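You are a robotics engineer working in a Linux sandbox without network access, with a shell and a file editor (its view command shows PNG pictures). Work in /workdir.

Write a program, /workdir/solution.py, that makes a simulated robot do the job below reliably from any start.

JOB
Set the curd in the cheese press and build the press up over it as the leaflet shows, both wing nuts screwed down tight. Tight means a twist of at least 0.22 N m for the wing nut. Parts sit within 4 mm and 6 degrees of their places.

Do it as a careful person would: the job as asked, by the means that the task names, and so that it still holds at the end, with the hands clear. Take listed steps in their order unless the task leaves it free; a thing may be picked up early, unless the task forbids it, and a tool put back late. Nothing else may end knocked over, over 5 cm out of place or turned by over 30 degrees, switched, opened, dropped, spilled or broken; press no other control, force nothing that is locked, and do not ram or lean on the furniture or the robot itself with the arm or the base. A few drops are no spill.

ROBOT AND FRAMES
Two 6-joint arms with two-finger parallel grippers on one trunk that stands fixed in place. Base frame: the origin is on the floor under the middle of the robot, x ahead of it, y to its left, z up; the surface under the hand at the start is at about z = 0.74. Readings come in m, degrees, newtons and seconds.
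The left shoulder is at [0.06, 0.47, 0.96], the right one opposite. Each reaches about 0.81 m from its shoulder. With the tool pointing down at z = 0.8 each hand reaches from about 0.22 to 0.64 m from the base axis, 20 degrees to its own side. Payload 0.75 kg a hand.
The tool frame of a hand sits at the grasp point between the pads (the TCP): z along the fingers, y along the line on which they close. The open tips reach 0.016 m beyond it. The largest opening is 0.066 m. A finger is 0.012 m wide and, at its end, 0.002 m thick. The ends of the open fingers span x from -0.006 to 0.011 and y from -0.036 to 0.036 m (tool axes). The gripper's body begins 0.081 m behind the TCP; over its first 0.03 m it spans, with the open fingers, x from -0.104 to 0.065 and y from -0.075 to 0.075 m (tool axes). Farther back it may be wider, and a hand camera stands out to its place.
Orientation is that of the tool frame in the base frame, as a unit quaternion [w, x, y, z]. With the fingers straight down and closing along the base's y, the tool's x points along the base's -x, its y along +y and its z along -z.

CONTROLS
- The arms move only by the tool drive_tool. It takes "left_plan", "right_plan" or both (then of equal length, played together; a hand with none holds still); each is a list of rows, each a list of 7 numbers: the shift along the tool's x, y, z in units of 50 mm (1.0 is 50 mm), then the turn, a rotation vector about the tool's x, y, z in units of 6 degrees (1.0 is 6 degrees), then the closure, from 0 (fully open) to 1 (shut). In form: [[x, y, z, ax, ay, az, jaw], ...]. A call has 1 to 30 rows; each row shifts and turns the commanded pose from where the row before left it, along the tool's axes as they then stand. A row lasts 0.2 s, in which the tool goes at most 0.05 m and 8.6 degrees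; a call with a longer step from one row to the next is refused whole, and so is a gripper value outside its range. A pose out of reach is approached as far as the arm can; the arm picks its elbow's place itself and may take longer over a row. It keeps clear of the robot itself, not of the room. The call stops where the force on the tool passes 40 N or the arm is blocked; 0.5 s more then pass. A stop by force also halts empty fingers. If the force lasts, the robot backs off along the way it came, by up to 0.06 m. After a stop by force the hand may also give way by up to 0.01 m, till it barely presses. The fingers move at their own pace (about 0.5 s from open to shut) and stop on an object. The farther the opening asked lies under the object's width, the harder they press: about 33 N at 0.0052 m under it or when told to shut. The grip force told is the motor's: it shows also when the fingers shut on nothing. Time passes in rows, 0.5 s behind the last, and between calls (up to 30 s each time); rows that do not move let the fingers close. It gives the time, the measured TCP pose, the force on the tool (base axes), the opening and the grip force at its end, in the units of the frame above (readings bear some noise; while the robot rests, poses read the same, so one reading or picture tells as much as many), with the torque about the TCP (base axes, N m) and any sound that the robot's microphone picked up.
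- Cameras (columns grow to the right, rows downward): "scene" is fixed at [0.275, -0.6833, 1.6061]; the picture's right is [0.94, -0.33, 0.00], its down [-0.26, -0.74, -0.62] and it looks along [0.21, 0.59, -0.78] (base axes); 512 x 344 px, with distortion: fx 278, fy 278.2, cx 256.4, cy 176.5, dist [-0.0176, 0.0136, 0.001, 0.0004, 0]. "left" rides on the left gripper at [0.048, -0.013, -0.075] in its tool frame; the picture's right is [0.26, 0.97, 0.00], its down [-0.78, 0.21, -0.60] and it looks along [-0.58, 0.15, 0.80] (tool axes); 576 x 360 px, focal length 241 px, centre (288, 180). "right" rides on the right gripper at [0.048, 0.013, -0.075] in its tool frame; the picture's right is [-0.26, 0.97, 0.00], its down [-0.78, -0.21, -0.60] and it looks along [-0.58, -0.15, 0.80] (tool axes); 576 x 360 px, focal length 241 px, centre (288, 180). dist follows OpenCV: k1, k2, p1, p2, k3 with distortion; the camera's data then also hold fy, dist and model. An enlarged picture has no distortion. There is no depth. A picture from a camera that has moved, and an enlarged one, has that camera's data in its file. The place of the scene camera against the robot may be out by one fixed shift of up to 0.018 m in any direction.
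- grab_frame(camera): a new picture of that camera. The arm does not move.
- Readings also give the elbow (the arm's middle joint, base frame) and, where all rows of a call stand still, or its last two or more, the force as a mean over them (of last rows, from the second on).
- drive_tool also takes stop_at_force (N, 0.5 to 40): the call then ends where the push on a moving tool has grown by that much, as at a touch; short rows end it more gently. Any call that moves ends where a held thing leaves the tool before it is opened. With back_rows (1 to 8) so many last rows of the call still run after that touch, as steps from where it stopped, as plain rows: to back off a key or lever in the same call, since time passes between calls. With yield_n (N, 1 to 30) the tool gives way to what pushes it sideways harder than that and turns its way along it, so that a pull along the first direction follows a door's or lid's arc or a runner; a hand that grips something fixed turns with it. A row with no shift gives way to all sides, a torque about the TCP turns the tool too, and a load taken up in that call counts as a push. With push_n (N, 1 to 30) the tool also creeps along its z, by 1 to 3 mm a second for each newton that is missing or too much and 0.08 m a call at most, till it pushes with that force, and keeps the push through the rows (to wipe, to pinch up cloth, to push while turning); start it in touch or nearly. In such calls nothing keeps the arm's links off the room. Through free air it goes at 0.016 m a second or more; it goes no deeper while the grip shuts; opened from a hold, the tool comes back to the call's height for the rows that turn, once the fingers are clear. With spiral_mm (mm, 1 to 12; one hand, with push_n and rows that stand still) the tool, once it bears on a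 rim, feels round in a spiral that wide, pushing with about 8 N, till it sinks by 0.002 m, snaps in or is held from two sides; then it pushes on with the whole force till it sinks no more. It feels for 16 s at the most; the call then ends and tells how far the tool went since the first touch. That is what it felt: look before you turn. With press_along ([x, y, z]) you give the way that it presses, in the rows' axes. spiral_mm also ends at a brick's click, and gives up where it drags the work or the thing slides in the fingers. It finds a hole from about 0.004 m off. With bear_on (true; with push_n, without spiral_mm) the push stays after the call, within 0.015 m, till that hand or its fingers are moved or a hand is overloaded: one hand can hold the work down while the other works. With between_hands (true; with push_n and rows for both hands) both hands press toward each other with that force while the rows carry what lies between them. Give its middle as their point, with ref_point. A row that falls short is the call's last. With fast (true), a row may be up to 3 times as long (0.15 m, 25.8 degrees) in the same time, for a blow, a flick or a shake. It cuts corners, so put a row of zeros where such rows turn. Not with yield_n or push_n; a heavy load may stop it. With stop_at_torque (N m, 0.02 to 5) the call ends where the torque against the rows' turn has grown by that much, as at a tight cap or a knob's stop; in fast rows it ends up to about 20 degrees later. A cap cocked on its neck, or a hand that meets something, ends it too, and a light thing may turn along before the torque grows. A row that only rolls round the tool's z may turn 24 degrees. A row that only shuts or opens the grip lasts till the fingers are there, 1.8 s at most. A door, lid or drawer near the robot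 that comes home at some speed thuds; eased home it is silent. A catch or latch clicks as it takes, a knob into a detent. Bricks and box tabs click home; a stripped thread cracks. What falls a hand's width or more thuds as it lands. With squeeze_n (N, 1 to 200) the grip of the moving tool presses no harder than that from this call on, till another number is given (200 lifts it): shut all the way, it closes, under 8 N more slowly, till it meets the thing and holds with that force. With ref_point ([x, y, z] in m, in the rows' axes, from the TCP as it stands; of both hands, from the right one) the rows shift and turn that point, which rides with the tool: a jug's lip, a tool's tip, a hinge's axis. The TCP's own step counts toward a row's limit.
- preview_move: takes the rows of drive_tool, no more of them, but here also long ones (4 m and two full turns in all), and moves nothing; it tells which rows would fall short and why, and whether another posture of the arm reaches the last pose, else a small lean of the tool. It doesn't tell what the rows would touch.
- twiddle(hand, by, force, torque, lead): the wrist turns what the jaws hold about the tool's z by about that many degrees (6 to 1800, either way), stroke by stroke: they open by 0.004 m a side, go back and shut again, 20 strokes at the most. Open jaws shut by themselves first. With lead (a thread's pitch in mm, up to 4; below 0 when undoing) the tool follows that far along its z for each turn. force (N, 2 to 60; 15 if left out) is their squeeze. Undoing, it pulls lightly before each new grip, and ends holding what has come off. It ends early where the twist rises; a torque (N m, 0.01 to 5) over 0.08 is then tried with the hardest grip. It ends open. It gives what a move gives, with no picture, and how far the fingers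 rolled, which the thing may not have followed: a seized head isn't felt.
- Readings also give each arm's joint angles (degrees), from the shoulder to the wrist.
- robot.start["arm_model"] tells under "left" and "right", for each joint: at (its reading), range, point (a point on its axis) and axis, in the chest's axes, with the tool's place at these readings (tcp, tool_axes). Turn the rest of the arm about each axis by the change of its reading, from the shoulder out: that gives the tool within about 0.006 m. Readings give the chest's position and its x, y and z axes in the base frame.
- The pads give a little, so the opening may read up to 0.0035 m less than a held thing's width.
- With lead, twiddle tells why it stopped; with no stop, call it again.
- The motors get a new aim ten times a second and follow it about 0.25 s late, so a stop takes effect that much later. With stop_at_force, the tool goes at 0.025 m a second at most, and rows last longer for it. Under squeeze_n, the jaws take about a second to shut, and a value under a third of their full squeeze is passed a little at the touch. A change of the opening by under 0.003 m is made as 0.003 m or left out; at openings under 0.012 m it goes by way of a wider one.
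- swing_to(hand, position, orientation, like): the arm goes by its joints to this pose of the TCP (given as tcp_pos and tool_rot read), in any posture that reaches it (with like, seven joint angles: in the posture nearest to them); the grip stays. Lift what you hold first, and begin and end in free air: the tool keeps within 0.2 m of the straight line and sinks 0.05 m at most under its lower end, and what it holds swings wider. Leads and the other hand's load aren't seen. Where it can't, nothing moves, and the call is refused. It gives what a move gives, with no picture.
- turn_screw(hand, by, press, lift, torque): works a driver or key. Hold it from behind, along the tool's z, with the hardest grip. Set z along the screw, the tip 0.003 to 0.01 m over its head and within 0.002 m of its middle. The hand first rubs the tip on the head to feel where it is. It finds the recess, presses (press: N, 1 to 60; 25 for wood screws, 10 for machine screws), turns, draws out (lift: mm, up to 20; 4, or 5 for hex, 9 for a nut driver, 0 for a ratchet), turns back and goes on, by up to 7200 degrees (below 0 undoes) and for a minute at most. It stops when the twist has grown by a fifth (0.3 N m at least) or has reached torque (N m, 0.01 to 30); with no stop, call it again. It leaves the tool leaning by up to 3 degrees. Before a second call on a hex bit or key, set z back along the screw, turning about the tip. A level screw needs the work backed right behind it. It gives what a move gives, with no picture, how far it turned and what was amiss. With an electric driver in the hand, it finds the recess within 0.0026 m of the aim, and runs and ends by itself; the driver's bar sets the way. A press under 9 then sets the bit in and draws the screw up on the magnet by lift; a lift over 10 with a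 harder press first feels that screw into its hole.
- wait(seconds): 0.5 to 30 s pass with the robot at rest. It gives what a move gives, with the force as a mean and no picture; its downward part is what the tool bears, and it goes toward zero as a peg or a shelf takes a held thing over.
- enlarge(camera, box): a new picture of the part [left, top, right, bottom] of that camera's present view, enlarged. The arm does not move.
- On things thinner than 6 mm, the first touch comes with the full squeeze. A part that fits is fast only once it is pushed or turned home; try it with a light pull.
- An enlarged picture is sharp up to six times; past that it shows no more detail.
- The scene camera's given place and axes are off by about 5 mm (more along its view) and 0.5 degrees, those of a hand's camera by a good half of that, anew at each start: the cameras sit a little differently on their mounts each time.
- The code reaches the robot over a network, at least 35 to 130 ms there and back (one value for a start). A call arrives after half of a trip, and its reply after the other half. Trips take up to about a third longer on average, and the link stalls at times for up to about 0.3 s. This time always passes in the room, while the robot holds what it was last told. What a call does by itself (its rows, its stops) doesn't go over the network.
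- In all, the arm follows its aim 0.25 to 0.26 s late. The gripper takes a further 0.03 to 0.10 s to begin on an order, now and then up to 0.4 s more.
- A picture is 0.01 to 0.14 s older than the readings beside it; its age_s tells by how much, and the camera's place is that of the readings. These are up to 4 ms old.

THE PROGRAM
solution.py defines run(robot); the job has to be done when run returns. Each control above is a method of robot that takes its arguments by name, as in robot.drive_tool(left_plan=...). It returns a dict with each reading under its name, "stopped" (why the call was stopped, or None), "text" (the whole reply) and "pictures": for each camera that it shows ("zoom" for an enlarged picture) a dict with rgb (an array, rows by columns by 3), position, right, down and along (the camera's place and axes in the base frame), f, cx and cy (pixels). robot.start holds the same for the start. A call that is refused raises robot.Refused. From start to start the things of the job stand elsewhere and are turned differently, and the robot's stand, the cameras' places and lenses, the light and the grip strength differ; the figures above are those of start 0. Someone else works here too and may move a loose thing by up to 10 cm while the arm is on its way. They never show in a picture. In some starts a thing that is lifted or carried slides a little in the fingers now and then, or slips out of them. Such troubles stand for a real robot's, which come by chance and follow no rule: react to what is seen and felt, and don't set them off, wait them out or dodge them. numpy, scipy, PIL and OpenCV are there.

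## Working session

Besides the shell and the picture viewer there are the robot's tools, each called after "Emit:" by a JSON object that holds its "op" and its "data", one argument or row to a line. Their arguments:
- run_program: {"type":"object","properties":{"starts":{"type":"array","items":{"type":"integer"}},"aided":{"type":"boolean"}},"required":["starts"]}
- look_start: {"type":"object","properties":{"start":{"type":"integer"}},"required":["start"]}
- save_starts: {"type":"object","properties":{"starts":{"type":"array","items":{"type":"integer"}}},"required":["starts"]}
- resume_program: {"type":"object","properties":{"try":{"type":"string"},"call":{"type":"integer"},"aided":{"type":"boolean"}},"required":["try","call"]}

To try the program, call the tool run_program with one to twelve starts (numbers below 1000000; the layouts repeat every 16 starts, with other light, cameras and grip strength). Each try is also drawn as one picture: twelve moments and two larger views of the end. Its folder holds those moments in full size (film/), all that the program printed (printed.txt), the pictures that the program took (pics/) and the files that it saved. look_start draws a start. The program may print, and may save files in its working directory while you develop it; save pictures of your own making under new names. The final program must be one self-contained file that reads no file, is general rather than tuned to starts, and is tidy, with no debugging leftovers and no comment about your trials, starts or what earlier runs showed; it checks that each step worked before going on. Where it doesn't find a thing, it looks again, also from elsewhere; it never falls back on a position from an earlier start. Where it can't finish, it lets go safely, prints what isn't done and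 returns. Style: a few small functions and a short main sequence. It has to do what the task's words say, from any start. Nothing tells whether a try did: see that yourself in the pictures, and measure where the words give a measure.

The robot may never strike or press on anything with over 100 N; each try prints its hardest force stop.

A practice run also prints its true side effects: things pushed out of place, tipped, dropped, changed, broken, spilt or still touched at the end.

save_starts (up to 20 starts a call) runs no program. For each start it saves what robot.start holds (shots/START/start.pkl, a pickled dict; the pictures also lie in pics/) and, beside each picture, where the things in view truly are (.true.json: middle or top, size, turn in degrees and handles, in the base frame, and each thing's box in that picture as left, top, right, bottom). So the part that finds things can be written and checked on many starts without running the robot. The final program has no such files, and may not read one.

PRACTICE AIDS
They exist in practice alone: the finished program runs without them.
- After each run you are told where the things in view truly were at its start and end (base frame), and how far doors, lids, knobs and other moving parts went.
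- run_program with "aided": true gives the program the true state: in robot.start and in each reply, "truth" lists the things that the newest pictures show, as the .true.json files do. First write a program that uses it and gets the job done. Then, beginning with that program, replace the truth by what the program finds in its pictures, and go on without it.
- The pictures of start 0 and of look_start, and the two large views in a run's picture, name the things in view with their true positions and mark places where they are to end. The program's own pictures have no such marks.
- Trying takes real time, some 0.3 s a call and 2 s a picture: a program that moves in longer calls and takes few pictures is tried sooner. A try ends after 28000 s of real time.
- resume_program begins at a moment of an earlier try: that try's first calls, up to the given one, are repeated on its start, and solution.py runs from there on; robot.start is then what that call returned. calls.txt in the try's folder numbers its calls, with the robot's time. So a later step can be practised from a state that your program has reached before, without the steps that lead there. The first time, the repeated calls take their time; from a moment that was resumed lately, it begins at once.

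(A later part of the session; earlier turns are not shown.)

```bash
cd /workdir; wc -l src/*.py; ls runs | tail -5
```

```text
   178 src/a_geom.py
   168 src/b_view.py
   133 src/c_parts.py
   133 src/c_scan.py
    38 src/d_kin.py
   130 src/e_arm.py
    50 src/f_cal.py
   188 src/g_plan.py
   200 src/h_move.py
   202 src/h_survey.py
   217 src/i_fit.py
   101 src/j_nuts.py
   114 src/k_pull.py
    96 src/z_main.py
  1948 total
043_start53
043_start60
043_start61
043_start62
043_start73
```

```bash
cd /workdir; cat src/a_geom.py src/d_kin.py src/e_arm.py
```

```text
import collections
import copy
import functools
import itertools
import math

import cv2
import numpy as np
from scipy import ndimage, optimize, spatial
from scipy.sparse import csgraph
from scipy.spatial.transform import Rotation

MM = 0.001
TABLE = 0.74
X, Y, Z = np.eye(3)
CHANCE = np.random.default_rng(0)


class Trouble(Exception):
    """A step did not work."""


# ---------------------------------------------------------------- poses (4 x 4 matrices)

def shift(x=0.0, y=0.0, z=0.0):
    pose = np.eye(4)
    pose[:3, 3] = x, y, z
    return pose


def turn(axis, degrees):
    pose = np.eye(4)
    pose[:3, :3] = cv2.Rodrigues(np.asarray(axis, float) * math.radians(degrees))[0]
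    return pose


def place_of(pose):
    return pose[:3, 3]


def apply(pose, points):
    return np.asarray(points) @ pose[:3, :3].T + pose[:3, 3]


def inverse(pose):
    result = np.eye(4)
    result[:3, :3] = pose[:3, :3].T
    result[:3, 3] = -pose[:3, :3].T @ pose[:3, 3]
    return result


def nudged(pose, step):
    """The pose shifted by step[:3] (m) and turned about its own origin by step[3:] (degrees), in base axes."""
    result = turn(step[3:], 1) @ pose
    result[:3, 3] = pose[:3, 3] + step[:3]
    return result


def step_between(start, end):
    """The step that nudges start to end."""
    spin = Rotation.from_matrix(end[:3, :3] @ start[:3, :3].T).as_rotvec(degrees=True)
    return np.concatenate([end[:3, 3] - start[:3, 3], spin])


def heading(pose):
    return math.degrees(math.atan2(pose[1, 0], pose[0, 0]))


def tilt(pose):
    """The angle between the pose's z axis and the upright."""
    return math.degrees(math.acos(np.clip(pose[2, 2], -1, 1)))


def best(scored, count=1):
    """The first few of the tuples, ordered by the score that each begins with."""
    return sorted(scored, key=lambda entry: -entry[0])[:count]


def length(vector):
    return np.linalg.norm(vector, axis=-1)


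def unit(vector):
    return vector / (length(vector)[..., None] + 1e-12)


# ---------------------------------------------------------------- solids, given in mm

class Tube:
    """An upright cylinder, with a bore or without."""

    def __init__(self, radius, bottom, top, bore=0.0, at=(0, 0), rims=(0, 1)):
        self.radius, self.bore, self.heights = radius * MM, bore * MM, np.array([bottom, top]) * MM
        self.at, self.rims = np.array([*at, 0]) * MM, rims
        self.corners = self.at + np.c_[[[-self.radius] * 2, [self.radius] * 2], self.heights]

    def edges(self, eye, spacing):
        """Points on the rims and on the outline seen from the eye, and the edge's direction at each."""
        for radius in filter(None, (self.radius, self.bore)):
            angles = np.linspace(0, 2 * np.pi, int(np.clip(6.3 * radius / spacing, 16, 96)), endpoint=False)
            outward = np.c_[np.cos(angles), np.sin(angles), 0 * angles]
            for rim in self.rims:
                yield self.at + radius * outward + self.heights[rim] * Z, outward[:, [1, 0, 2]] * [-1, 1, 0]
        x, y, _ = eye - self.at
        if math.hypot(x, y) > 1.05 * self.radius:
            for side in (-1, 1):
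                angle = math.atan2(y, x) + side * math.acos(self.radius / math.hypot(x, y))
                foot = self.at + self.radius * np.array([math.cos(angle), math.sin(angle), 0])
                yield segment(foot + self.heights[0] * Z, foot + self.heights[1] * Z, spacing)

    def hides(self, points, eye, margin):
        """Which points' lines of sight pass through the tube, grown by the margin."""
        start, ray = points - self.at, eye - points + 1e-9
        cuts = (self.heights + [-margin, margin] - start[:, 2:]) / ray[:, 2:]
        enter, leave = np.maximum(cuts.min(1), 0), np.minimum(cuts.max(1), 1)
        a, b, c = (ray[:, :2] ** 2).sum(1), (start * ray)[:, :2].sum(1), (start[:, :2] ** 2).sum(1)
        nearest, *ends = (a * t * t + 2 * b * t + c for t in (np.clip(-b / a, enter, leave), enter, leave))
        in_wall = np.maximum(*ends) > (self.bore - margin) ** 2 if self.bore else True
        return (enter < leave) & (nearest < (self.radius + margin) ** 2) & in_wall

    def distance(self, points):
        out = length(points[..., :2] - self.at[:2])
        across = np.maximum(out - self.radius, self.bore - out if self.bore else -1)
        along = np.maximum(self.heights[0] - points[..., 2], points[..., 2] - self.heights[1])
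        return np.where((across > 0) & (along > 0), np.hypot(across, along), np.maximum(across, along))


class Block:
    """A convex solid between two polygons of as many corners."""

    def __init__(self, first, second):
        first, second = np.array(first) * MM, np.array(second) * MM
        self.corners = np.r_[first, second]
        self.lines = [*zip(first, np.roll(first, 1, 0)), *zip(second, np.roll(second, 1, 0)), *zip(first, second)]
        self.faces = np.unique(spatial.ConvexHull(self.corners).equations.round(6), axis=0)

    def edges(self, eye, spacing):
        return (segment(a, b, spacing) for a, b in self.lines)

    def hides(self, points, eye, margin):
        outside = points @ self.faces[:, :3].T + self.faces[:, 3] - margin
        rate = (eye - points) @ self.faces[:, :3].T + 1e-12
        enter, leave = np.where(rate < 0, -outside / rate, 0).max(1), np.where(rate > 0, -outside / rate, 1).min(1)
        return np.maximum(enter, 0) < np.minimum(leave, 1)

    def distance(self, points):
        return (points @ self.faces[:, :3].T + self.faces[:, 3]).max(-1)


def box(xs, ys, zs):
    ring = [(xs[0], ys[0]), (xs[1], ys[0]), (xs[1], ys[1]), (xs[0], ys[1])]
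    return Block(*([(x, y, z) for x, y in ring] for z in zs))


def bounds(solids):
    corners = np.concatenate([solid.corners for solid in solids])
    return corners.min(0), corners.max(0)


def segment(a, b, spacing):
    count = min(int(length(b - a) / spacing + 0.5), 24)
    return a + (b - a) * (np.arange(count)[:, None] + 0.5) / max(count, 1), np.tile(unit(b - a), (count, 1))


def hidden(solids, pose, points, eye, margin):
    points, eye = apply(inverse(pose), points), apply(inverse(pose), eye)
    return np.any([solid.hides(points, eye, margin) for solid in solids], axis=0)


def screened(things, points, eyes, margin):
    """Which points are hidden by the things, from one eye or from one for each point."""
    covered, rays = np.zeros(len(points), bool), unit(points - eyes)
    for thing in things:
        low, high = bounds(thing.solids)
        near = length(np.cross(apply(thing.pose, (low + high) / 2) - points, rays)) < length(high - low) / 2 + margin
        if near.any():
            covered[near] |= hidden(thing.solids, thing.pose, points[near], np.broadcast_to(eyes, points.shape)[near], margin)
    return covered


# ---------------------------------------------------------------- the arms' kinematics (joint angles in degrees)

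SHOULDERS = {"left": np.array([0.06, 0.47, 0.96]), "right": np.array([0.06, -0.47, 0.96])}
UPPER_ARM, FOREARM, HAND = 0.3058, 0.3, 0.1997
JOINTS = [(Z, 0), (Y, UPPER_ARM), (Y, FOREARM), (Z, 0), (Y, 0), (Z, HAND)]


def turns(axis, degrees):
    """Rotation matrices about one axis for an array of angles."""
    across, angles = np.cross(np.eye(3), axis), np.radians(degrees)[..., None, None]
    return np.eye(3) + np.sin(angles) * across + (1 - np.cos(angles)) * across @ across


def links(shoulder, angles):
    """The pose at the end of each link, for one set of angles or an array of them. The last is the tool's."""
    pose, poses = np.tile(shift(*shoulder), (*np.shape(angles)[:-1], 1, 1)), []
    for (axis, reach), angle in zip(JOINTS, np.moveaxis(angles, -1, 0)):
        pose = pose.copy()
        pose[..., :3, :3] = pose[..., :3, :3] @ turns(axis, angle)
        pose[..., :3, 3] += reach * pose[..., :3, 2]
        poses.append(pose)
    return poses


def angles_for(shoulder, poses):
    """The joint angles that give tool poses, elbow up. Out of reach, the arm is stretched toward them."""
    wrist = poses[..., :3, 3] - HAND * poses[..., :3, 2] - shoulder
    span = np.clip(length(wrist), 0.05, UPPER_ARM + FOREARM)
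    waist = np.degrees(np.arctan2(wrist[..., 1], wrist[..., 0]))
    elbow = np.arccos(np.clip((span ** 2 - UPPER_ARM ** 2 - FOREARM ** 2) / (2 * UPPER_ARM * FOREARM), -1, 1))
    lean = (np.arctan2(length(wrist[..., :2]), wrist[..., 2])
            - np.arctan2(FOREARM * np.sin(elbow), UPPER_ARM + FOREARM * np.cos(elbow)))
    rest = np.swapaxes(turns(Z, waist) @ turns(Y, np.degrees(lean + elbow)), -1, -2) @ poses[..., :3, :3]
    roll, spin = np.arctan2(rest[..., 1, 2], rest[..., 0, 2]), np.arctan2(rest[..., 2, 1], -rest[..., 2, 0])
    pitch = np.arccos(np.clip(rest[..., 2, 2], -1, 1))
    return np.stack([waist, *np.degrees([lean, elbow, roll, pitch, spin])], -1)


# ---------------------------------------------------------------- an arm

# What sets the true hand apart from its readings: offsets of the six joints (degrees), a shift of the shoulder,
# and a step of the camera on its mount.
FLAW_SPREAD = np.r_[1.5, 1.5, 1.5, 3, 3, 3, 3 * MM, 3 * MM, 1 * MM, [5 * MM] * 3, [0.25] * 3]


def play(angles):
    """How far each joint trails its aim, through friction."""
    return np.array([0.3, 0.45 + 0.4 * abs(math.sin(math.radians(angles[1]))), 0.38, 0.08, 0.15, 0.15])


def in_steps(shoulder, corners, stride):
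    """Joint angles along straight lines between the corners, so close that the tool goes a stride (m) at most.
    The elbow goes slowly when it is nearly straight, where its drag reads as a great force."""
    path = []
    for start, end in zip(corners, corners[1:]):
        poses = links(shoulder, np.linspace(start, end, 9))[-1]
        spins = Rotation.from_matrix(poses[1:, :3, :3] @ np.swapaxes(poses[:-1, :3, :3], 1, 2)).magnitude()
        count = max(8 * length(np.diff(poses[:, :3, 3], axis=0)).max() / stride, abs(end - start)[2] / max(0.12 * min(start[2], end[2]), 2),
                    8 * np.degrees(spins).max() / min(300 * stride + 2, 7 + 30 * stride))
        path.extend(np.linspace(start, end, int(count) + 2)[1:])


class Arm:
    """One arm with its gripper and camera. Poses and angles are true ones, unless they are called readings."""

    def __init__(self, robot, side):
        self.robot, self.side, self.flaws, self.sightings = robot, side, 0 * FLAW_SPREAD, []
        self.closure, self.load, self.sag, self.floor = 0.0, None, np.zeros(6), TABLE
        self.rest = shift(*SHOULDERS[side]) @ turn(Z, -75 * np.sign(SHOULDERS[side][1])) @ shift(0.21, 0, 0.14) @ turn(Y, 180)
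        self.read(robot.start)
        self.aim = self.readings

    def read(self, reply):
        pose = shift(*reply[self.side + "_tcp_pos"])
        pose[:3, :3] = Rotation.from_quat(np.roll(reply[self.side + "_tool_rot"], -1)).as_matrix()
        self.readings, self.opening = angles_for(SHOULDERS[self.side], pose), reply[self.side + "_opening"]
        self.force, self.torque = (np.array(reply[self.side + name]) for name in ("_force", "_torque"))
        self.reply = reply
        if self.load:
            self.load[0].pose = self.pose @ self.load[1]

    @property
    def shoulder(self):
        return SHOULDERS[self.side] + self.flaws[6:9]

    @property
    def angles(self):
        return self.readings + self.flaws[:6]

    @property
    def pose(self):
        return links(self.shoulder, self.angles)[-1]

    def body(self):
        poses = links(self.shoulder, self.angles)
        return [Thing("hand", poses[5], PALM + fingers(self.opening) + knuckles(self.opening)),
                *(Thing("limb", pose, [Tube(45, -300, 0)]) for pose in poses[1:3])]

    def camera(self, readings, flaws):
        tool = links(SHOULDERS[self.side] + flaws[6:9], readings + flaws[:6])[-1]
        return tool @ nudged(camera_mount(self.side), flaws[9:])

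    def send(self, orders, **options):
        """Plays rows, each given as joint readings to aim at and a closure. Tells whether nothing stopped the arm."""
        for first in range(0, len(orders), 30):
            rows = []
            for aim, self.closure in orders[first:first + 30]:
                before, after = links(self.shoulder, np.array([self.aim, aim]))[-1]
                step = step_between(np.eye(4), inverse(before) @ after).round(7)
                rows.append([float(value) for value in (*step[:3] / 0.05, *step[3:] / 6, self.closure)])
                self.aim = aim
            self.read(self.robot.drive_tool(**{self.side + "_plan": rows}, **options))
            if self.reply["stopped"] or "out of reach" in self.reply["text"]:
                self.aim = self.readings
                STAND.margin += 3 * MM * ("robot's body" in self.reply["text"])
                if self.load and "left the tool" in (self.reply["stopped"] or ""):
                    thing, self.load = self.load[0], None
                    raise lost(thing, "slipped out of the fingers")
                return False
        return True

    def drive(self, corners, stride, learn=0.6, **options):
        """Goes through the corners (joint angles), each joint's aim leading it by its play.
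        Of what it misses them by, it takes a share for the arm's sag; in touch with things that share is to be 0."""
        corners = np.array(corners) - self.flaws[:6]
        corners[:, 2] = np.maximum(corners[:, 2], 11)
        aims, reached, ways = [self.aim], self.readings, np.zeros(6)
        for wanted in in_steps(self.shoulder, [self.readings, *corners], stride):
            moves = abs(wanted - reached) > 0.06
            ways, reached = np.where(moves, np.sign(wanted - reached), ways), np.where(moves, wanted, reached)
            aims.append(reached + ways * play(reached) - self.sag)
        aims = [aim for pair in zip(aims, aims[1:]) for aim in in_steps(self.shoulder, pair, 0.048)]
        done = self.send([(aim, self.closure) for aim in aims], **options)
        if done:
            self.sag = np.clip(self.sag + learn * (self.readings - reached), -3, 3)
        return done

    def glide(self, poses, stride=0.01, **options):
        """Goes in straight lines from where the tool is through the poses."""
        path = []
        for start, end in zip([self.pose, *poses], poses):
            step = step_between(start, end)
            count = int(max(length(step[:3]) / stride, length(step[3:]) / 4)) + 1
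            path += [nudged(start, step * part / count) for part in range(1, count + 1)]
        corners = angles_for(self.shoulder, np.array(path))
        if abs(np.diff(corners, axis=0, prepend=[self.angles])).max() > 40 or corners[:, 2].min() < 3:
            raise Trouble(f"the {self.side} arm cannot go straight there")
        return self.drive(corners, 0.02, **options)

    def settle(self, pose, within=1.2 * MM):
        """Brings the tool to the pose in free air, most exactly in the level."""
        for learn in (0.5, 0.4, 0.3, 0.25, 0.2, 0.2):
            went = self.glide([pose], 0.006, learn=learn)
            if not went or length(step_between(self.pose, pose) * [1, 1, 0.3, 0.4 * MM, 0.4 * MM, 0.4 * MM]) < within:
                break

    def grip(self, opening, **options):
        self.closure = 1 - min(opening / 0.066, 1)
        self.read(self.robot.drive_tool(**{self.side + "_plan": [[0] * 6 + [self.closure]] * 2}, **options))

    def view(self, points):
        """A picture, enlarged round the points."""
        view = enlarged(self.robot, self.side, self.camera(self.readings, self.flaws), FOCAL, FRAME, points)
        view.screens = [Thing("hand", self.pose, fingers(self.opening) + knuckles(self.opening))]
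        return view
```

```bash
cd /workdir; cat src/c_parts.py src/g_plan.py
```

```text
# ---------------------------------------------------------------- the parts and the hand (mm; a part's origin is at its foot)

ROD_X, ROD_TOP, PLATE_TOP = 95.7, 233.5, 25
PLATE = [box((-130, 130), (-85, 85), (3, PLATE_TOP)),
         *(Tube(7, PLATE_TOP, PLATE_TOP + 7, at=(x, 0), rims=(1,)) for x in (-ROD_X, ROD_X)),
         *(Tube(4, PLATE_TOP, PLATE_TOP + 6.5, at=at) for at in itertools.product((-53.4, 53.4), repeat=2))]
RODS = [[Tube(3.75, PLATE_TOP + 7, ROD_TOP - 23.5, at=(x, 0), rims=(1,)), Tube(4, ROD_TOP - 23.5, ROD_TOP - 1, at=(x, 0), rims=(1,)),
         Tube(3.2, ROD_TOP - 1, ROD_TOP, at=(x, 0), rims=(1,))] for x in (-ROD_X, ROD_X)]
BASE = PLATE + RODS[0] + RODS[1]
WING = [(7.6, 1.4), (13.1, 3.1), (20.5, 11.8), (20.4, 19.3), (14.1, 20.3), (7.6, 11)]
SHAPES = {
    "base": BASE,
    "board": [box((-110, 110), (-50, 50), (0, 8)), *(Tube(3.5, 8, 22, at=(x, 20), rims=(1,)) for x in (-80, -30)),
              *(box((x - 8, x + 8), (17, 33), (8, 16)) for x in (20, 75))],
    "leaflet": [Block(*([(x, -96, 0), (x, 96, 0), (x, 56, 265)] for x in (-210, 210)))],
    "dish": [Tube(70, 0, 24, 66.3), Tube(54, 3, 9, 51.9, rims=(1,)), Tube(52.2, 3, 6.9, 49.9, rims=(1,)), Tube(67, 0.5, 4, rims=())],
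    "hoop": [Tube(49, 0, 75, 46.4), Tube(46.7, 1, 74, 45.4, rims=(1,)), Tube(45, 1, 47, rims=(1,))],
    "follower": [Tube(44.5, 0, 12), Tube(10, 12, 30), Tube(8, 30, 32, rims=(1,))],
    "block": [Tube(21.6, 0, 45, 10.3)],
    "bar": [box((-118, 118), (-17, 17), (0, 18)), *(Tube(4.8, 18, 18.05, at=(x, 0), rims=(1,)) for x in (-ROD_X, ROD_X))],
    "spring": [Tube(8.8, 2.8, 37.2, 5.5)],
    "washer": [Tube(13, 0, 3, 4.3)],
    "rod's end": [Tube(13, 213, 216), Tube(4, 216, ROD_TOP - 1, rims=(1,)), Tube(3.2, ROD_TOP - 1, ROD_TOP, rims=(1,))],
    "nut": [Tube(8.3, 0, 11, 4.2), *(Block(*([(x, side * y, z) for y, z in WING] for x in (-1.5, 1.5))) for side in (-1, 1))]}
# Edges that help to tell a part from other things, though not to measure it.
MARKS = {"spring": [Tube(8.9, z, z + 0.01, rims=(1,)) for z in range(6, 36, 4)]}
PALM = [box((-25, 25), (-75, 75), (-100, -81)), box((-104, -30), (-23, 23), (-138, -95)), box((30, 68), (-28, 28), (-95, -65)),
        Tube(42, -200, -100)]


class Thing:
    """A part, or something that is only in the way."""

    def __init__(self, kind, pose, solids=None):
        self.kind, self.pose, self.solids = kind, pose, solids or SHAPES[kind]
        self.fitted, self.lost, self.margin = False, False, 0.0


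# The robot keeps its arms somewhat away from its own stand.
STAND = Thing("stand", np.eye(4), [box((-400, 178), (-700, 700), (773, 835)), *(Tube(85, 835, 1000, at=(60, y)) for y in (-470, 470))])
STAND.margin = 0.012


def lost(thing, how="is not where it was"):
    thing.lost = True
    return Trouble(f"the {thing.kind} {how}")


@functools.cache
def edge_points(kind):
    return np.concatenate([points for solid in SHAPES[kind] for eye in (X, Y) for points, _ in solid.edges(eye, 3 * MM)])


@functools.cache
def outer_points(kind):
    """Points on a part's edges, about a centimetre apart."""
    return edge_points(kind)[np.unique((edge_points(kind) / (10 * MM)).round(), axis=0, return_index=True)[1]]


@functools.cache
def skin_points(kind):
    """Points on a part's edges and across its underside."""
    low, high = bounds(SHAPES[kind])
    sole = np.array(list(itertools.product(*(np.arange(low[axis], high[axis], 12 * MM) for axis in (0, 1)), [low[2]])))
    return np.r_[outer_points(kind), sole[np.min([solid.distance(sole) for solid in SHAPES[kind]], axis=0) < 1.5 * MM]]


def points_on(thing):
    points = outer_points(thing.kind)
    return apply(thing.pose, points[np.linspace(0, len(points) - 1, min(len(points), 30)).astype(int)])


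def middle_of(thing):
    return apply(thing.pose, np.mean(bounds(thing.solids), axis=0))


def corners_of(thing, margin=0.0):
    low, high = bounds(thing.solids)
    return apply(thing.pose, list(itertools.product(*zip(low - margin, high + margin))))


def without(things, *others):
    return [thing for thing in things if thing not in others]


def locate(thing, guesses, views, spread, tries=5):
    """The match and the pose of a thing that lies within about the spread of one of the guesses, most likely the first."""
    solids, views, fits = thing.solids, [view.of(thing) for view in views], []
    starts = [(score, pose, index) for index, guess in enumerate(guesses) for score, pose in scatter(solids, guess, views, spread)]
    for _, pose, index in [(0, guesses[0], 0), *best(starts, tries)]:
        pose = refine(solids, pose, views, spread, guesses[index], (7, 5, 3, 2, 2))[0]
        strays = length(np.linalg.solve(spread, step_between(guesses[index], pose))) ** 2 + 5 * (index > 0)
        fits.append((match(solids, pose, views) - SURPRISE * strays, pose))
    pose = best(fits)[0][1]
    return math.sqrt(math.prod(max(match(edges, pose, views), 0) for edges in (solids, MARKS.get(thing.kind, solids)))), pose


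def fingers(opening):
    """The fingers' tapered ends, in the tool frame."""
    tip = [(-1.3, 0, 16), (8.7, 0, 16), (8.7, 1.5, 16), (-1.3, 1.5, 16)]
    root = [(-21.5, 5.4, -45), (20.5, 6.3, -45), (21.1, 27.9, -45), (-21.5, 27.9, -45)]
    return [Block(*([(x, side * (opening / MM / 2 + y), z) for x, y, z in ring] for ring in (tip, root))) for side in (-1, 1)]


def knuckles(opening):
    """The fingers' thick rear parts."""
    return [box((-25, 32), sorted(side * (opening / MM / 2 + y) for y in (6, 27)), (-70, -44)) for side in (-1, 1)]


def camera_mount(side):
    """The hand camera's pose in the tool frame as it is built, before it is measured."""
    sign = 1 if side == "left" else -1
    return shift(0.0484, -0.0129 * sign, -0.074) @ turn(Z, 90 - 14.84 * sign) @ turn(X, -36.64)


@functools.cache
def hand_balls(side):
    """Balls that fill the shut hand: middle in the tool frame, radius, and their share of the opening along y."""
    body = [(50, -13 if side == "left" else 13, -79, 20), (-6, 0, -125, 40), (0, 0, -165, 40), (-45, 0, -122, 25),
            *((x, y, z, 15) for x in (-70, -91) for y in (-10, 10) for z in (-109, -127)),
            *((x, y, -95, 15) for x in (-13, 13) for y in range(-63, 64, 18))]
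    finger = [(x, 16, z, 12.5) for x in (-14, 3, 21) for z in (-52, -69)]
    for back in (0.8, 6, 12, 20, 30, 42, 55):
        radius = 0.75 + 0.17 * back
        edges = -1.3 - 0.33 * back + 0.7 * radius, 8.7 + 0.2 * back - 0.7 * radius
        finger += [(x, 0.1 * back + radius, 16 - back, radius) for x in edges]
    return np.array([(*np.array(ball) * MM, 0) for ball in body]
                    + [(*np.array(ball) * [1, sign, 1, 1] * MM, sign / 2) for ball in finger for sign in (-1, 1)])


FRAME, FOCAL = np.array([576, 360]), 241.3


# ---------------------------------------------------------------- the scene, and ways through it

TABLE_END, BACK, LIFT, REGRIP = 0.635, 0.05, 0.035, 3
# How far back from a pose the hand needs room. As the arm is soft, its fingertips may come to rest on what a part lies on.
APPROACH, EXACTLY, NEARLY = (0.003, BACK / 2, BACK), (0,), (0.006,)


def arm_balls(arm, angles, openings, load=None):
    """For some postures: middles and radii of balls that fill the hand, the forearm and the hand's load."""
    balls, poses = hand_balls(arm.side), links(arm.shoulder, angles)
    if load:
        points = apply(load[1], skin_points(load[0].kind))
        balls = np.r_[balls, np.c_[points, np.zeros((len(points), 2))]]
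    hand = balls[:, :3] + np.reshape(openings, (-1, 1, 1)) * balls[:, 4:] * Y
    hand = hand @ np.swapaxes(poses[5][:, :3, :3], 1, 2) + poses[5][:, None, :3, 3]
    forearm = poses[2][:, None, :3, 3] - np.linspace(0, FOREARM, 7)[:, None] * poses[2][:, None, :3, 2]
    return np.concatenate([hand, forearm], 1), np.r_[balls[:, 3], [38 * MM] * 7]


def gaps(middles, radii, things):
    """For each set of balls, the least distance to the things and the table's ends (0.05 m at most)."""
    gap = np.minimum(TABLE_END - abs(middles[..., 1]) - radii, 0.05)
    for thing in things:
        local = apply(inverse(thing.pose), middles)
        low, high = bounds(thing.solids)
        near = ((local > low - 0.09) & (local < high + 0.09)).all(-1)
        for solid in thing.solids if near.any() else ():
            gap[near] = np.minimum(gap[near], solid.distance(local[near]) - np.broadcast_to(radii + thing.margin, gap.shape)[near])
    return gap.min(-1)


def strain(angles):
    """How awkward postures are: 0 for easy ones, infinite for those that will not do."""
    _, shoulder, elbow, roll, pitch, spin = np.moveaxis(angles, -1, 0)
    room = np.stack([shoulder + 60, 79 - shoulder, elbow - 14, 155 - elbow, 110 - abs(roll), pitch - 12, 122 - pitch,
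                     168 - abs(spin)], -1)
    cost = (np.maximum(1 - room / 15, 0) ** 2).sum(-1) + np.maximum(1.5 - elbow / 28, 0) ** 2 + (abs(roll) + abs(spin) / 3) / 300
    return np.where(room.min(-1) > 0, cost, np.inf)


def room(arm, angles, things):
    """For some postures: how far the arm and its load keep from the things and the arm's floor."""
    middles, radii = arm_balls(arm, angles, arm.opening, arm.load)
    things = [STAND, *without(things, arm.load and arm.load[0])]
    return np.minimum(gaps(middles, radii, things), (middles[..., 2] - radii).min(-1) - arm.floor)


def route(arm, goal, things, margin):
    """Corners (joint angles) of a way to the goal that keeps the margin wherever its ends allow, or None."""
    def clear(start, end):
        path = in_steps(arm.shoulder, [start, end], 0.012)
        away = length(links(arm.shoulder, path)[-1][:, None, :3, 3] - ends[:, :3, 3])
        return (room(arm, path, things) > np.minimum((room_at_ends - 3 * MM + 0.15 * away).min(1), margin)).all()

    ends = links(arm.shoulder, np.array([arm.angles, goal]))[-1]
    room_at_ends = room(arm, np.array([arm.angles, goal]), things)
    shifts = [*np.outer(np.arange(0.04, 0.33, 0.04), Z), *CHANCE.uniform((-0.15, -0.15, 0), (0.1, 0.15, 0.35), (40, 3))]
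    stops = angles_for(arm.shoulder, np.array([arm.rest, *(shift(*by) @ end for end in ends for by in shifts)]))
    stops[:, 2] = np.maximum(stops[:, 2], 16)
    stops = np.r_[stops, (stops[0] + stops[1::3]) / 2]
    stops = np.r_[[arm.angles, goal], stops[np.isfinite(strain(stops)) & (room(arm, stops, things) > margin)]]
    costs, checked = length((stops[:, None] - stops) * [1, 1, 0.7, 0.3, 0.3, 0.1]) + 5, set()
    for _ in range(250):
        before, way = csgraph.dijkstra(costs, indices=0, return_predecessors=True)[1], [1]
        while way[0] > 0:
            way.insert(0, before[way[0]])
        if way[0] < 0:
            break
        blocked = next((leg for leg in zip(way, way[1:]) if leg not in checked and not clear(*stops[list(leg)])), None)
        if blocked is None:
            return stops[way[1:]]
        checked.update(itertools.takewhile(lambda leg: leg != blocked, zip(way, way[1:])))
        costs[blocked] = np.inf
    return None


# ---------------------------------------------------------------- grips

# The tool's pose in a part's frame, the part's width between the fingers, the opening to come with, and a drawback.
Grip = collections.namedtuple("Grip", "pose width opening drawback")


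def leaning(point, depth, width, most, drawback=0.0, frame=np.eye(4), easiest=0):
    """Grips that shut along the frame's y on a point that lies depth behind the tips (mm), at leans up to the most."""
    return [Grip(shift(*np.array(point) * MM) @ frame @ turn(Y, 180 + lean) @ shift(-3.7 * MM, 0, (depth - 16) * MM),
                 width * MM, (width + (8 if width == 41 else 12)) * MM, drawback + ((lean - easiest) / 45) ** 2)
            for lean in range(-most, most + 1, 10)]


GRIPS = {"dish": [grip for y in (-68.2, 68.2) for grip in leaning((0, y, 16), 8, 3.7, 50)],
         "hoop": [grip for y in (-47, 47) for grip in leaning((0, y, 65), 9, 4, 50)],
         "follower": leaning((0, 0, 22), 6, 20, 40),
         "block": leaning((0, 0, 35), 9, 43, 60),
         "bar": [grip for x in (-50, -25, 0, 25, 50) for skew in (0, -10, 10)
                 for grip in leaning((x, 0, 10.5), 6, 34, 10 if skew else 50, abs(x) / 50 + abs(skew) / 5, turn(X, skew))],
         "spring": leaning((0, 0, 28), 7, 18, 90, easiest=20),
         "washer": [*leaning((0, 0, 1.5), 4, 26, 60), *leaning((0, 0, 1.5), 1.5, 26, 30, 1.5)],
         "nut": [*leaning((0, 0, 15.5), 4, 41, 140), *leaning((0, 0, 15.5), 1.5, 41, 140, 2),
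                 *(grip for spin in (90, -90) for skew in (0, -25, 25)
                   for grip in leaning((5.5, 0, 5.5), 3.5, 11, 50, 2 + abs(skew) / 10, turn(X, skew) @ turn(Y, 90) @ turn(Z, spin)))]}


SPRING_FLIP = shift(0, 0, 40 * MM) @ turn(X, 180)


def look_alikes(kind, pose):
    """The poses in which a part fills the same space. On its way down a rod, a nut may be turned any way."""
    fixed = kind == "bar" or kind == "nut" and pose[2, 3] < TABLE + 0.19
    spins = [turn(Z, angle) for angle in range(0, 360, 180 if fixed else 15)]
    flips = [np.eye(4)] + [SPRING_FLIP] * (kind == "spring")
    return np.array([pose @ flip @ spin for flip in flips for spin in spins])


def tool_costs(arm, tools, openings, backs, rise, things):
    """How awkward tool poses are, if the hand needs room at some distances back along its axis, and to go up by rise."""
    angles = angles_for(arm.shoulder, np.array([*(tools @ shift(0, 0, -back) for back in backs),
                                                *(shift(0, 0, rise * part) @ tools for part in (0.5, 1))]))
    costs = strain(angles).max(0) + np.where((np.ptp(angles, axis=0).max(-1) < 70) & (abs(tools[..., 2, 1]) < 0.6), 0, np.inf)
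    fit = np.isfinite(costs)
    if fit.any():
        middles, radii = arm_balls(arm, angles[:, fit].reshape(-1, 6), np.tile(np.broadcast_to(openings, fit.shape)[fit], len(angles)))
        gap = gaps(middles, radii, [STAND, *things]).reshape(len(angles), -1).min(0)
        above = (middles[..., 2] - radii).min(-1)[:len(gap)] - TABLE
        costs[fit] += np.where((gap > 0.5 * MM) & (above > -1.5 * MM), 2 * np.exp(-abs(gap) / (5 * MM)), np.inf)
        costs[fit] += np.maximum(1 - above / MM, 0) + 5 * tools[fit][:, 2, 1] ** 2
    return costs


def holding_costs(arm, kind, pose, backs, rise, things, grips):
    """For each grip and each way to hold a part with it at the pose: how awkward that is, and the tool's pose."""
    tools = look_alikes(kind, pose) @ np.array([grip.pose for grip in grips])[:, None]
    costs = tool_costs(arm, tools, [[grip.opening] for grip in grips], backs, rise, things)
    if kind == "washer" and 0.012 < pose[2, 3] - TABLE < 0.02:  # Shut across its corners, the fingers would pinch the holder.
        board = next(thing for thing in things if thing.kind == "board")
        across = abs((tools[..., :3, 1] @ board.pose[:3, :2]).prod(-1))
        costs += np.where(across < 0.37, 3 * across, np.inf)
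    return costs, tools


def resting_places(kind, things):
    """Poses on free spots of the table, where a part can be gripped anew."""
    spots = np.array(list(itertools.product(np.arange(0.24, 0.58, 0.02), np.arange(-0.5, 0.51, 0.02), [TABLE])))
    stances = [turn(Z, yaw) for yaw in range(0, 180, 30 if kind in ("bar", "nut") else 180)]
    stances += [resting(kind, yaw, 90) for yaw in range(0, 360, 45) if kind in ("nut", "spring")]
    places = []
    for stance in stances:
        points = spots[:, None] + apply(stance, outer_points(kind)[::1 + len(outer_points(kind)) // 40])
        free = spots[(gaps(points, 0, things) > 25 * MM) & (points[..., 0].min(1) > 0.22)]
        for home in [(0.3, 0), (0.36, -0.3), (0.36, 0.3), (0.3, 0), (0.3, 0), (0.5, -0.45)] * (1 if len(stances) > 1 else 3):
            if len(free):
                places.append(shift(*free[length(free[:, :2] - home).argmin()]) @ stance)
                free = free[length(free[:, :2] - places[-1][:2, 3]) > 0.06]
    return places


def lift_for(thing, things):
    """How far a part has to go straight up to be free of the press."""
    rises, press = np.arange(LIFT, 0.2, 0.01), [other for other in without(things, thing) if other.fitted]
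    return rises[np.argmax(gaps(apply(thing.pose, skin_points(thing.kind)) + rises[:, None, None] * Z, 0, press) > 0.015)]


def costs_at(arms, kind, pose, backs, rise, things):
    """For each arm and grip: how awkward it is to hold a part at the pose."""
    return np.concatenate([holding_costs(arm, kind, pose, backs, rise, things, GRIPS[kind])[0].min(1) for arm in arms])


def next_move(arms, thing, goal, rise, things, tries=0):
    """The first of the easiest moves that bring a part to the goal: the arm, its grip and the stopover, if there is one.
    The more tries there have been, the more the choice is left to chance."""
    kind, grips, others = thing.kind, GRIPS[thing.kind], without(things, thing)
    out_of_sight = [max(10 * np.sign(arm.shoulder[1]) * grip.pose[1, 3], 0) for arm in arms for grip in grips]
    drawbacks = np.tile([grip.drawback for grip in grips], len(arms)) + out_of_sight + CHANCE.uniform(0, tries / 3, len(out_of_sight))
    askew = np.tile([np.inf if abs(grip.pose[2, 1]) > 0.01 else 0 for grip in grips], len(arms))
    first = costs_at(arms, kind, thing.pose, APPROACH, lift_for(thing, things), things)
    places, costs = [goal], [2.5 * costs_at(arms, kind, goal, EXACTLY, rise, others) + askew]
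    if (first + drawbacks + costs[0]).min() > REGRIP + 2:
        places += resting_places(kind, others)
        costs += [costs_at(arms, kind, pose, APPROACH, LIFT, others) for pose in places[1:]]
    costs, to_go = np.array(costs), np.r_[0, np.full(len(places) - 1, np.inf)]
    for _ in range(3):
        to_go[1:] = (costs[1:] + drawbacks + (costs + to_go[:, None]).min(0)).min(1) + REGRIP + tries / 2
    totals = first + drawbacks + costs + to_go[:, None]
    if not np.isfinite(totals.min()):
        return None
    place, choice = np.unravel_index(totals.argmin(), totals.shape)
    return arms[choice // len(grips)], grips[choice % len(grips)], places[place] if place else None
```

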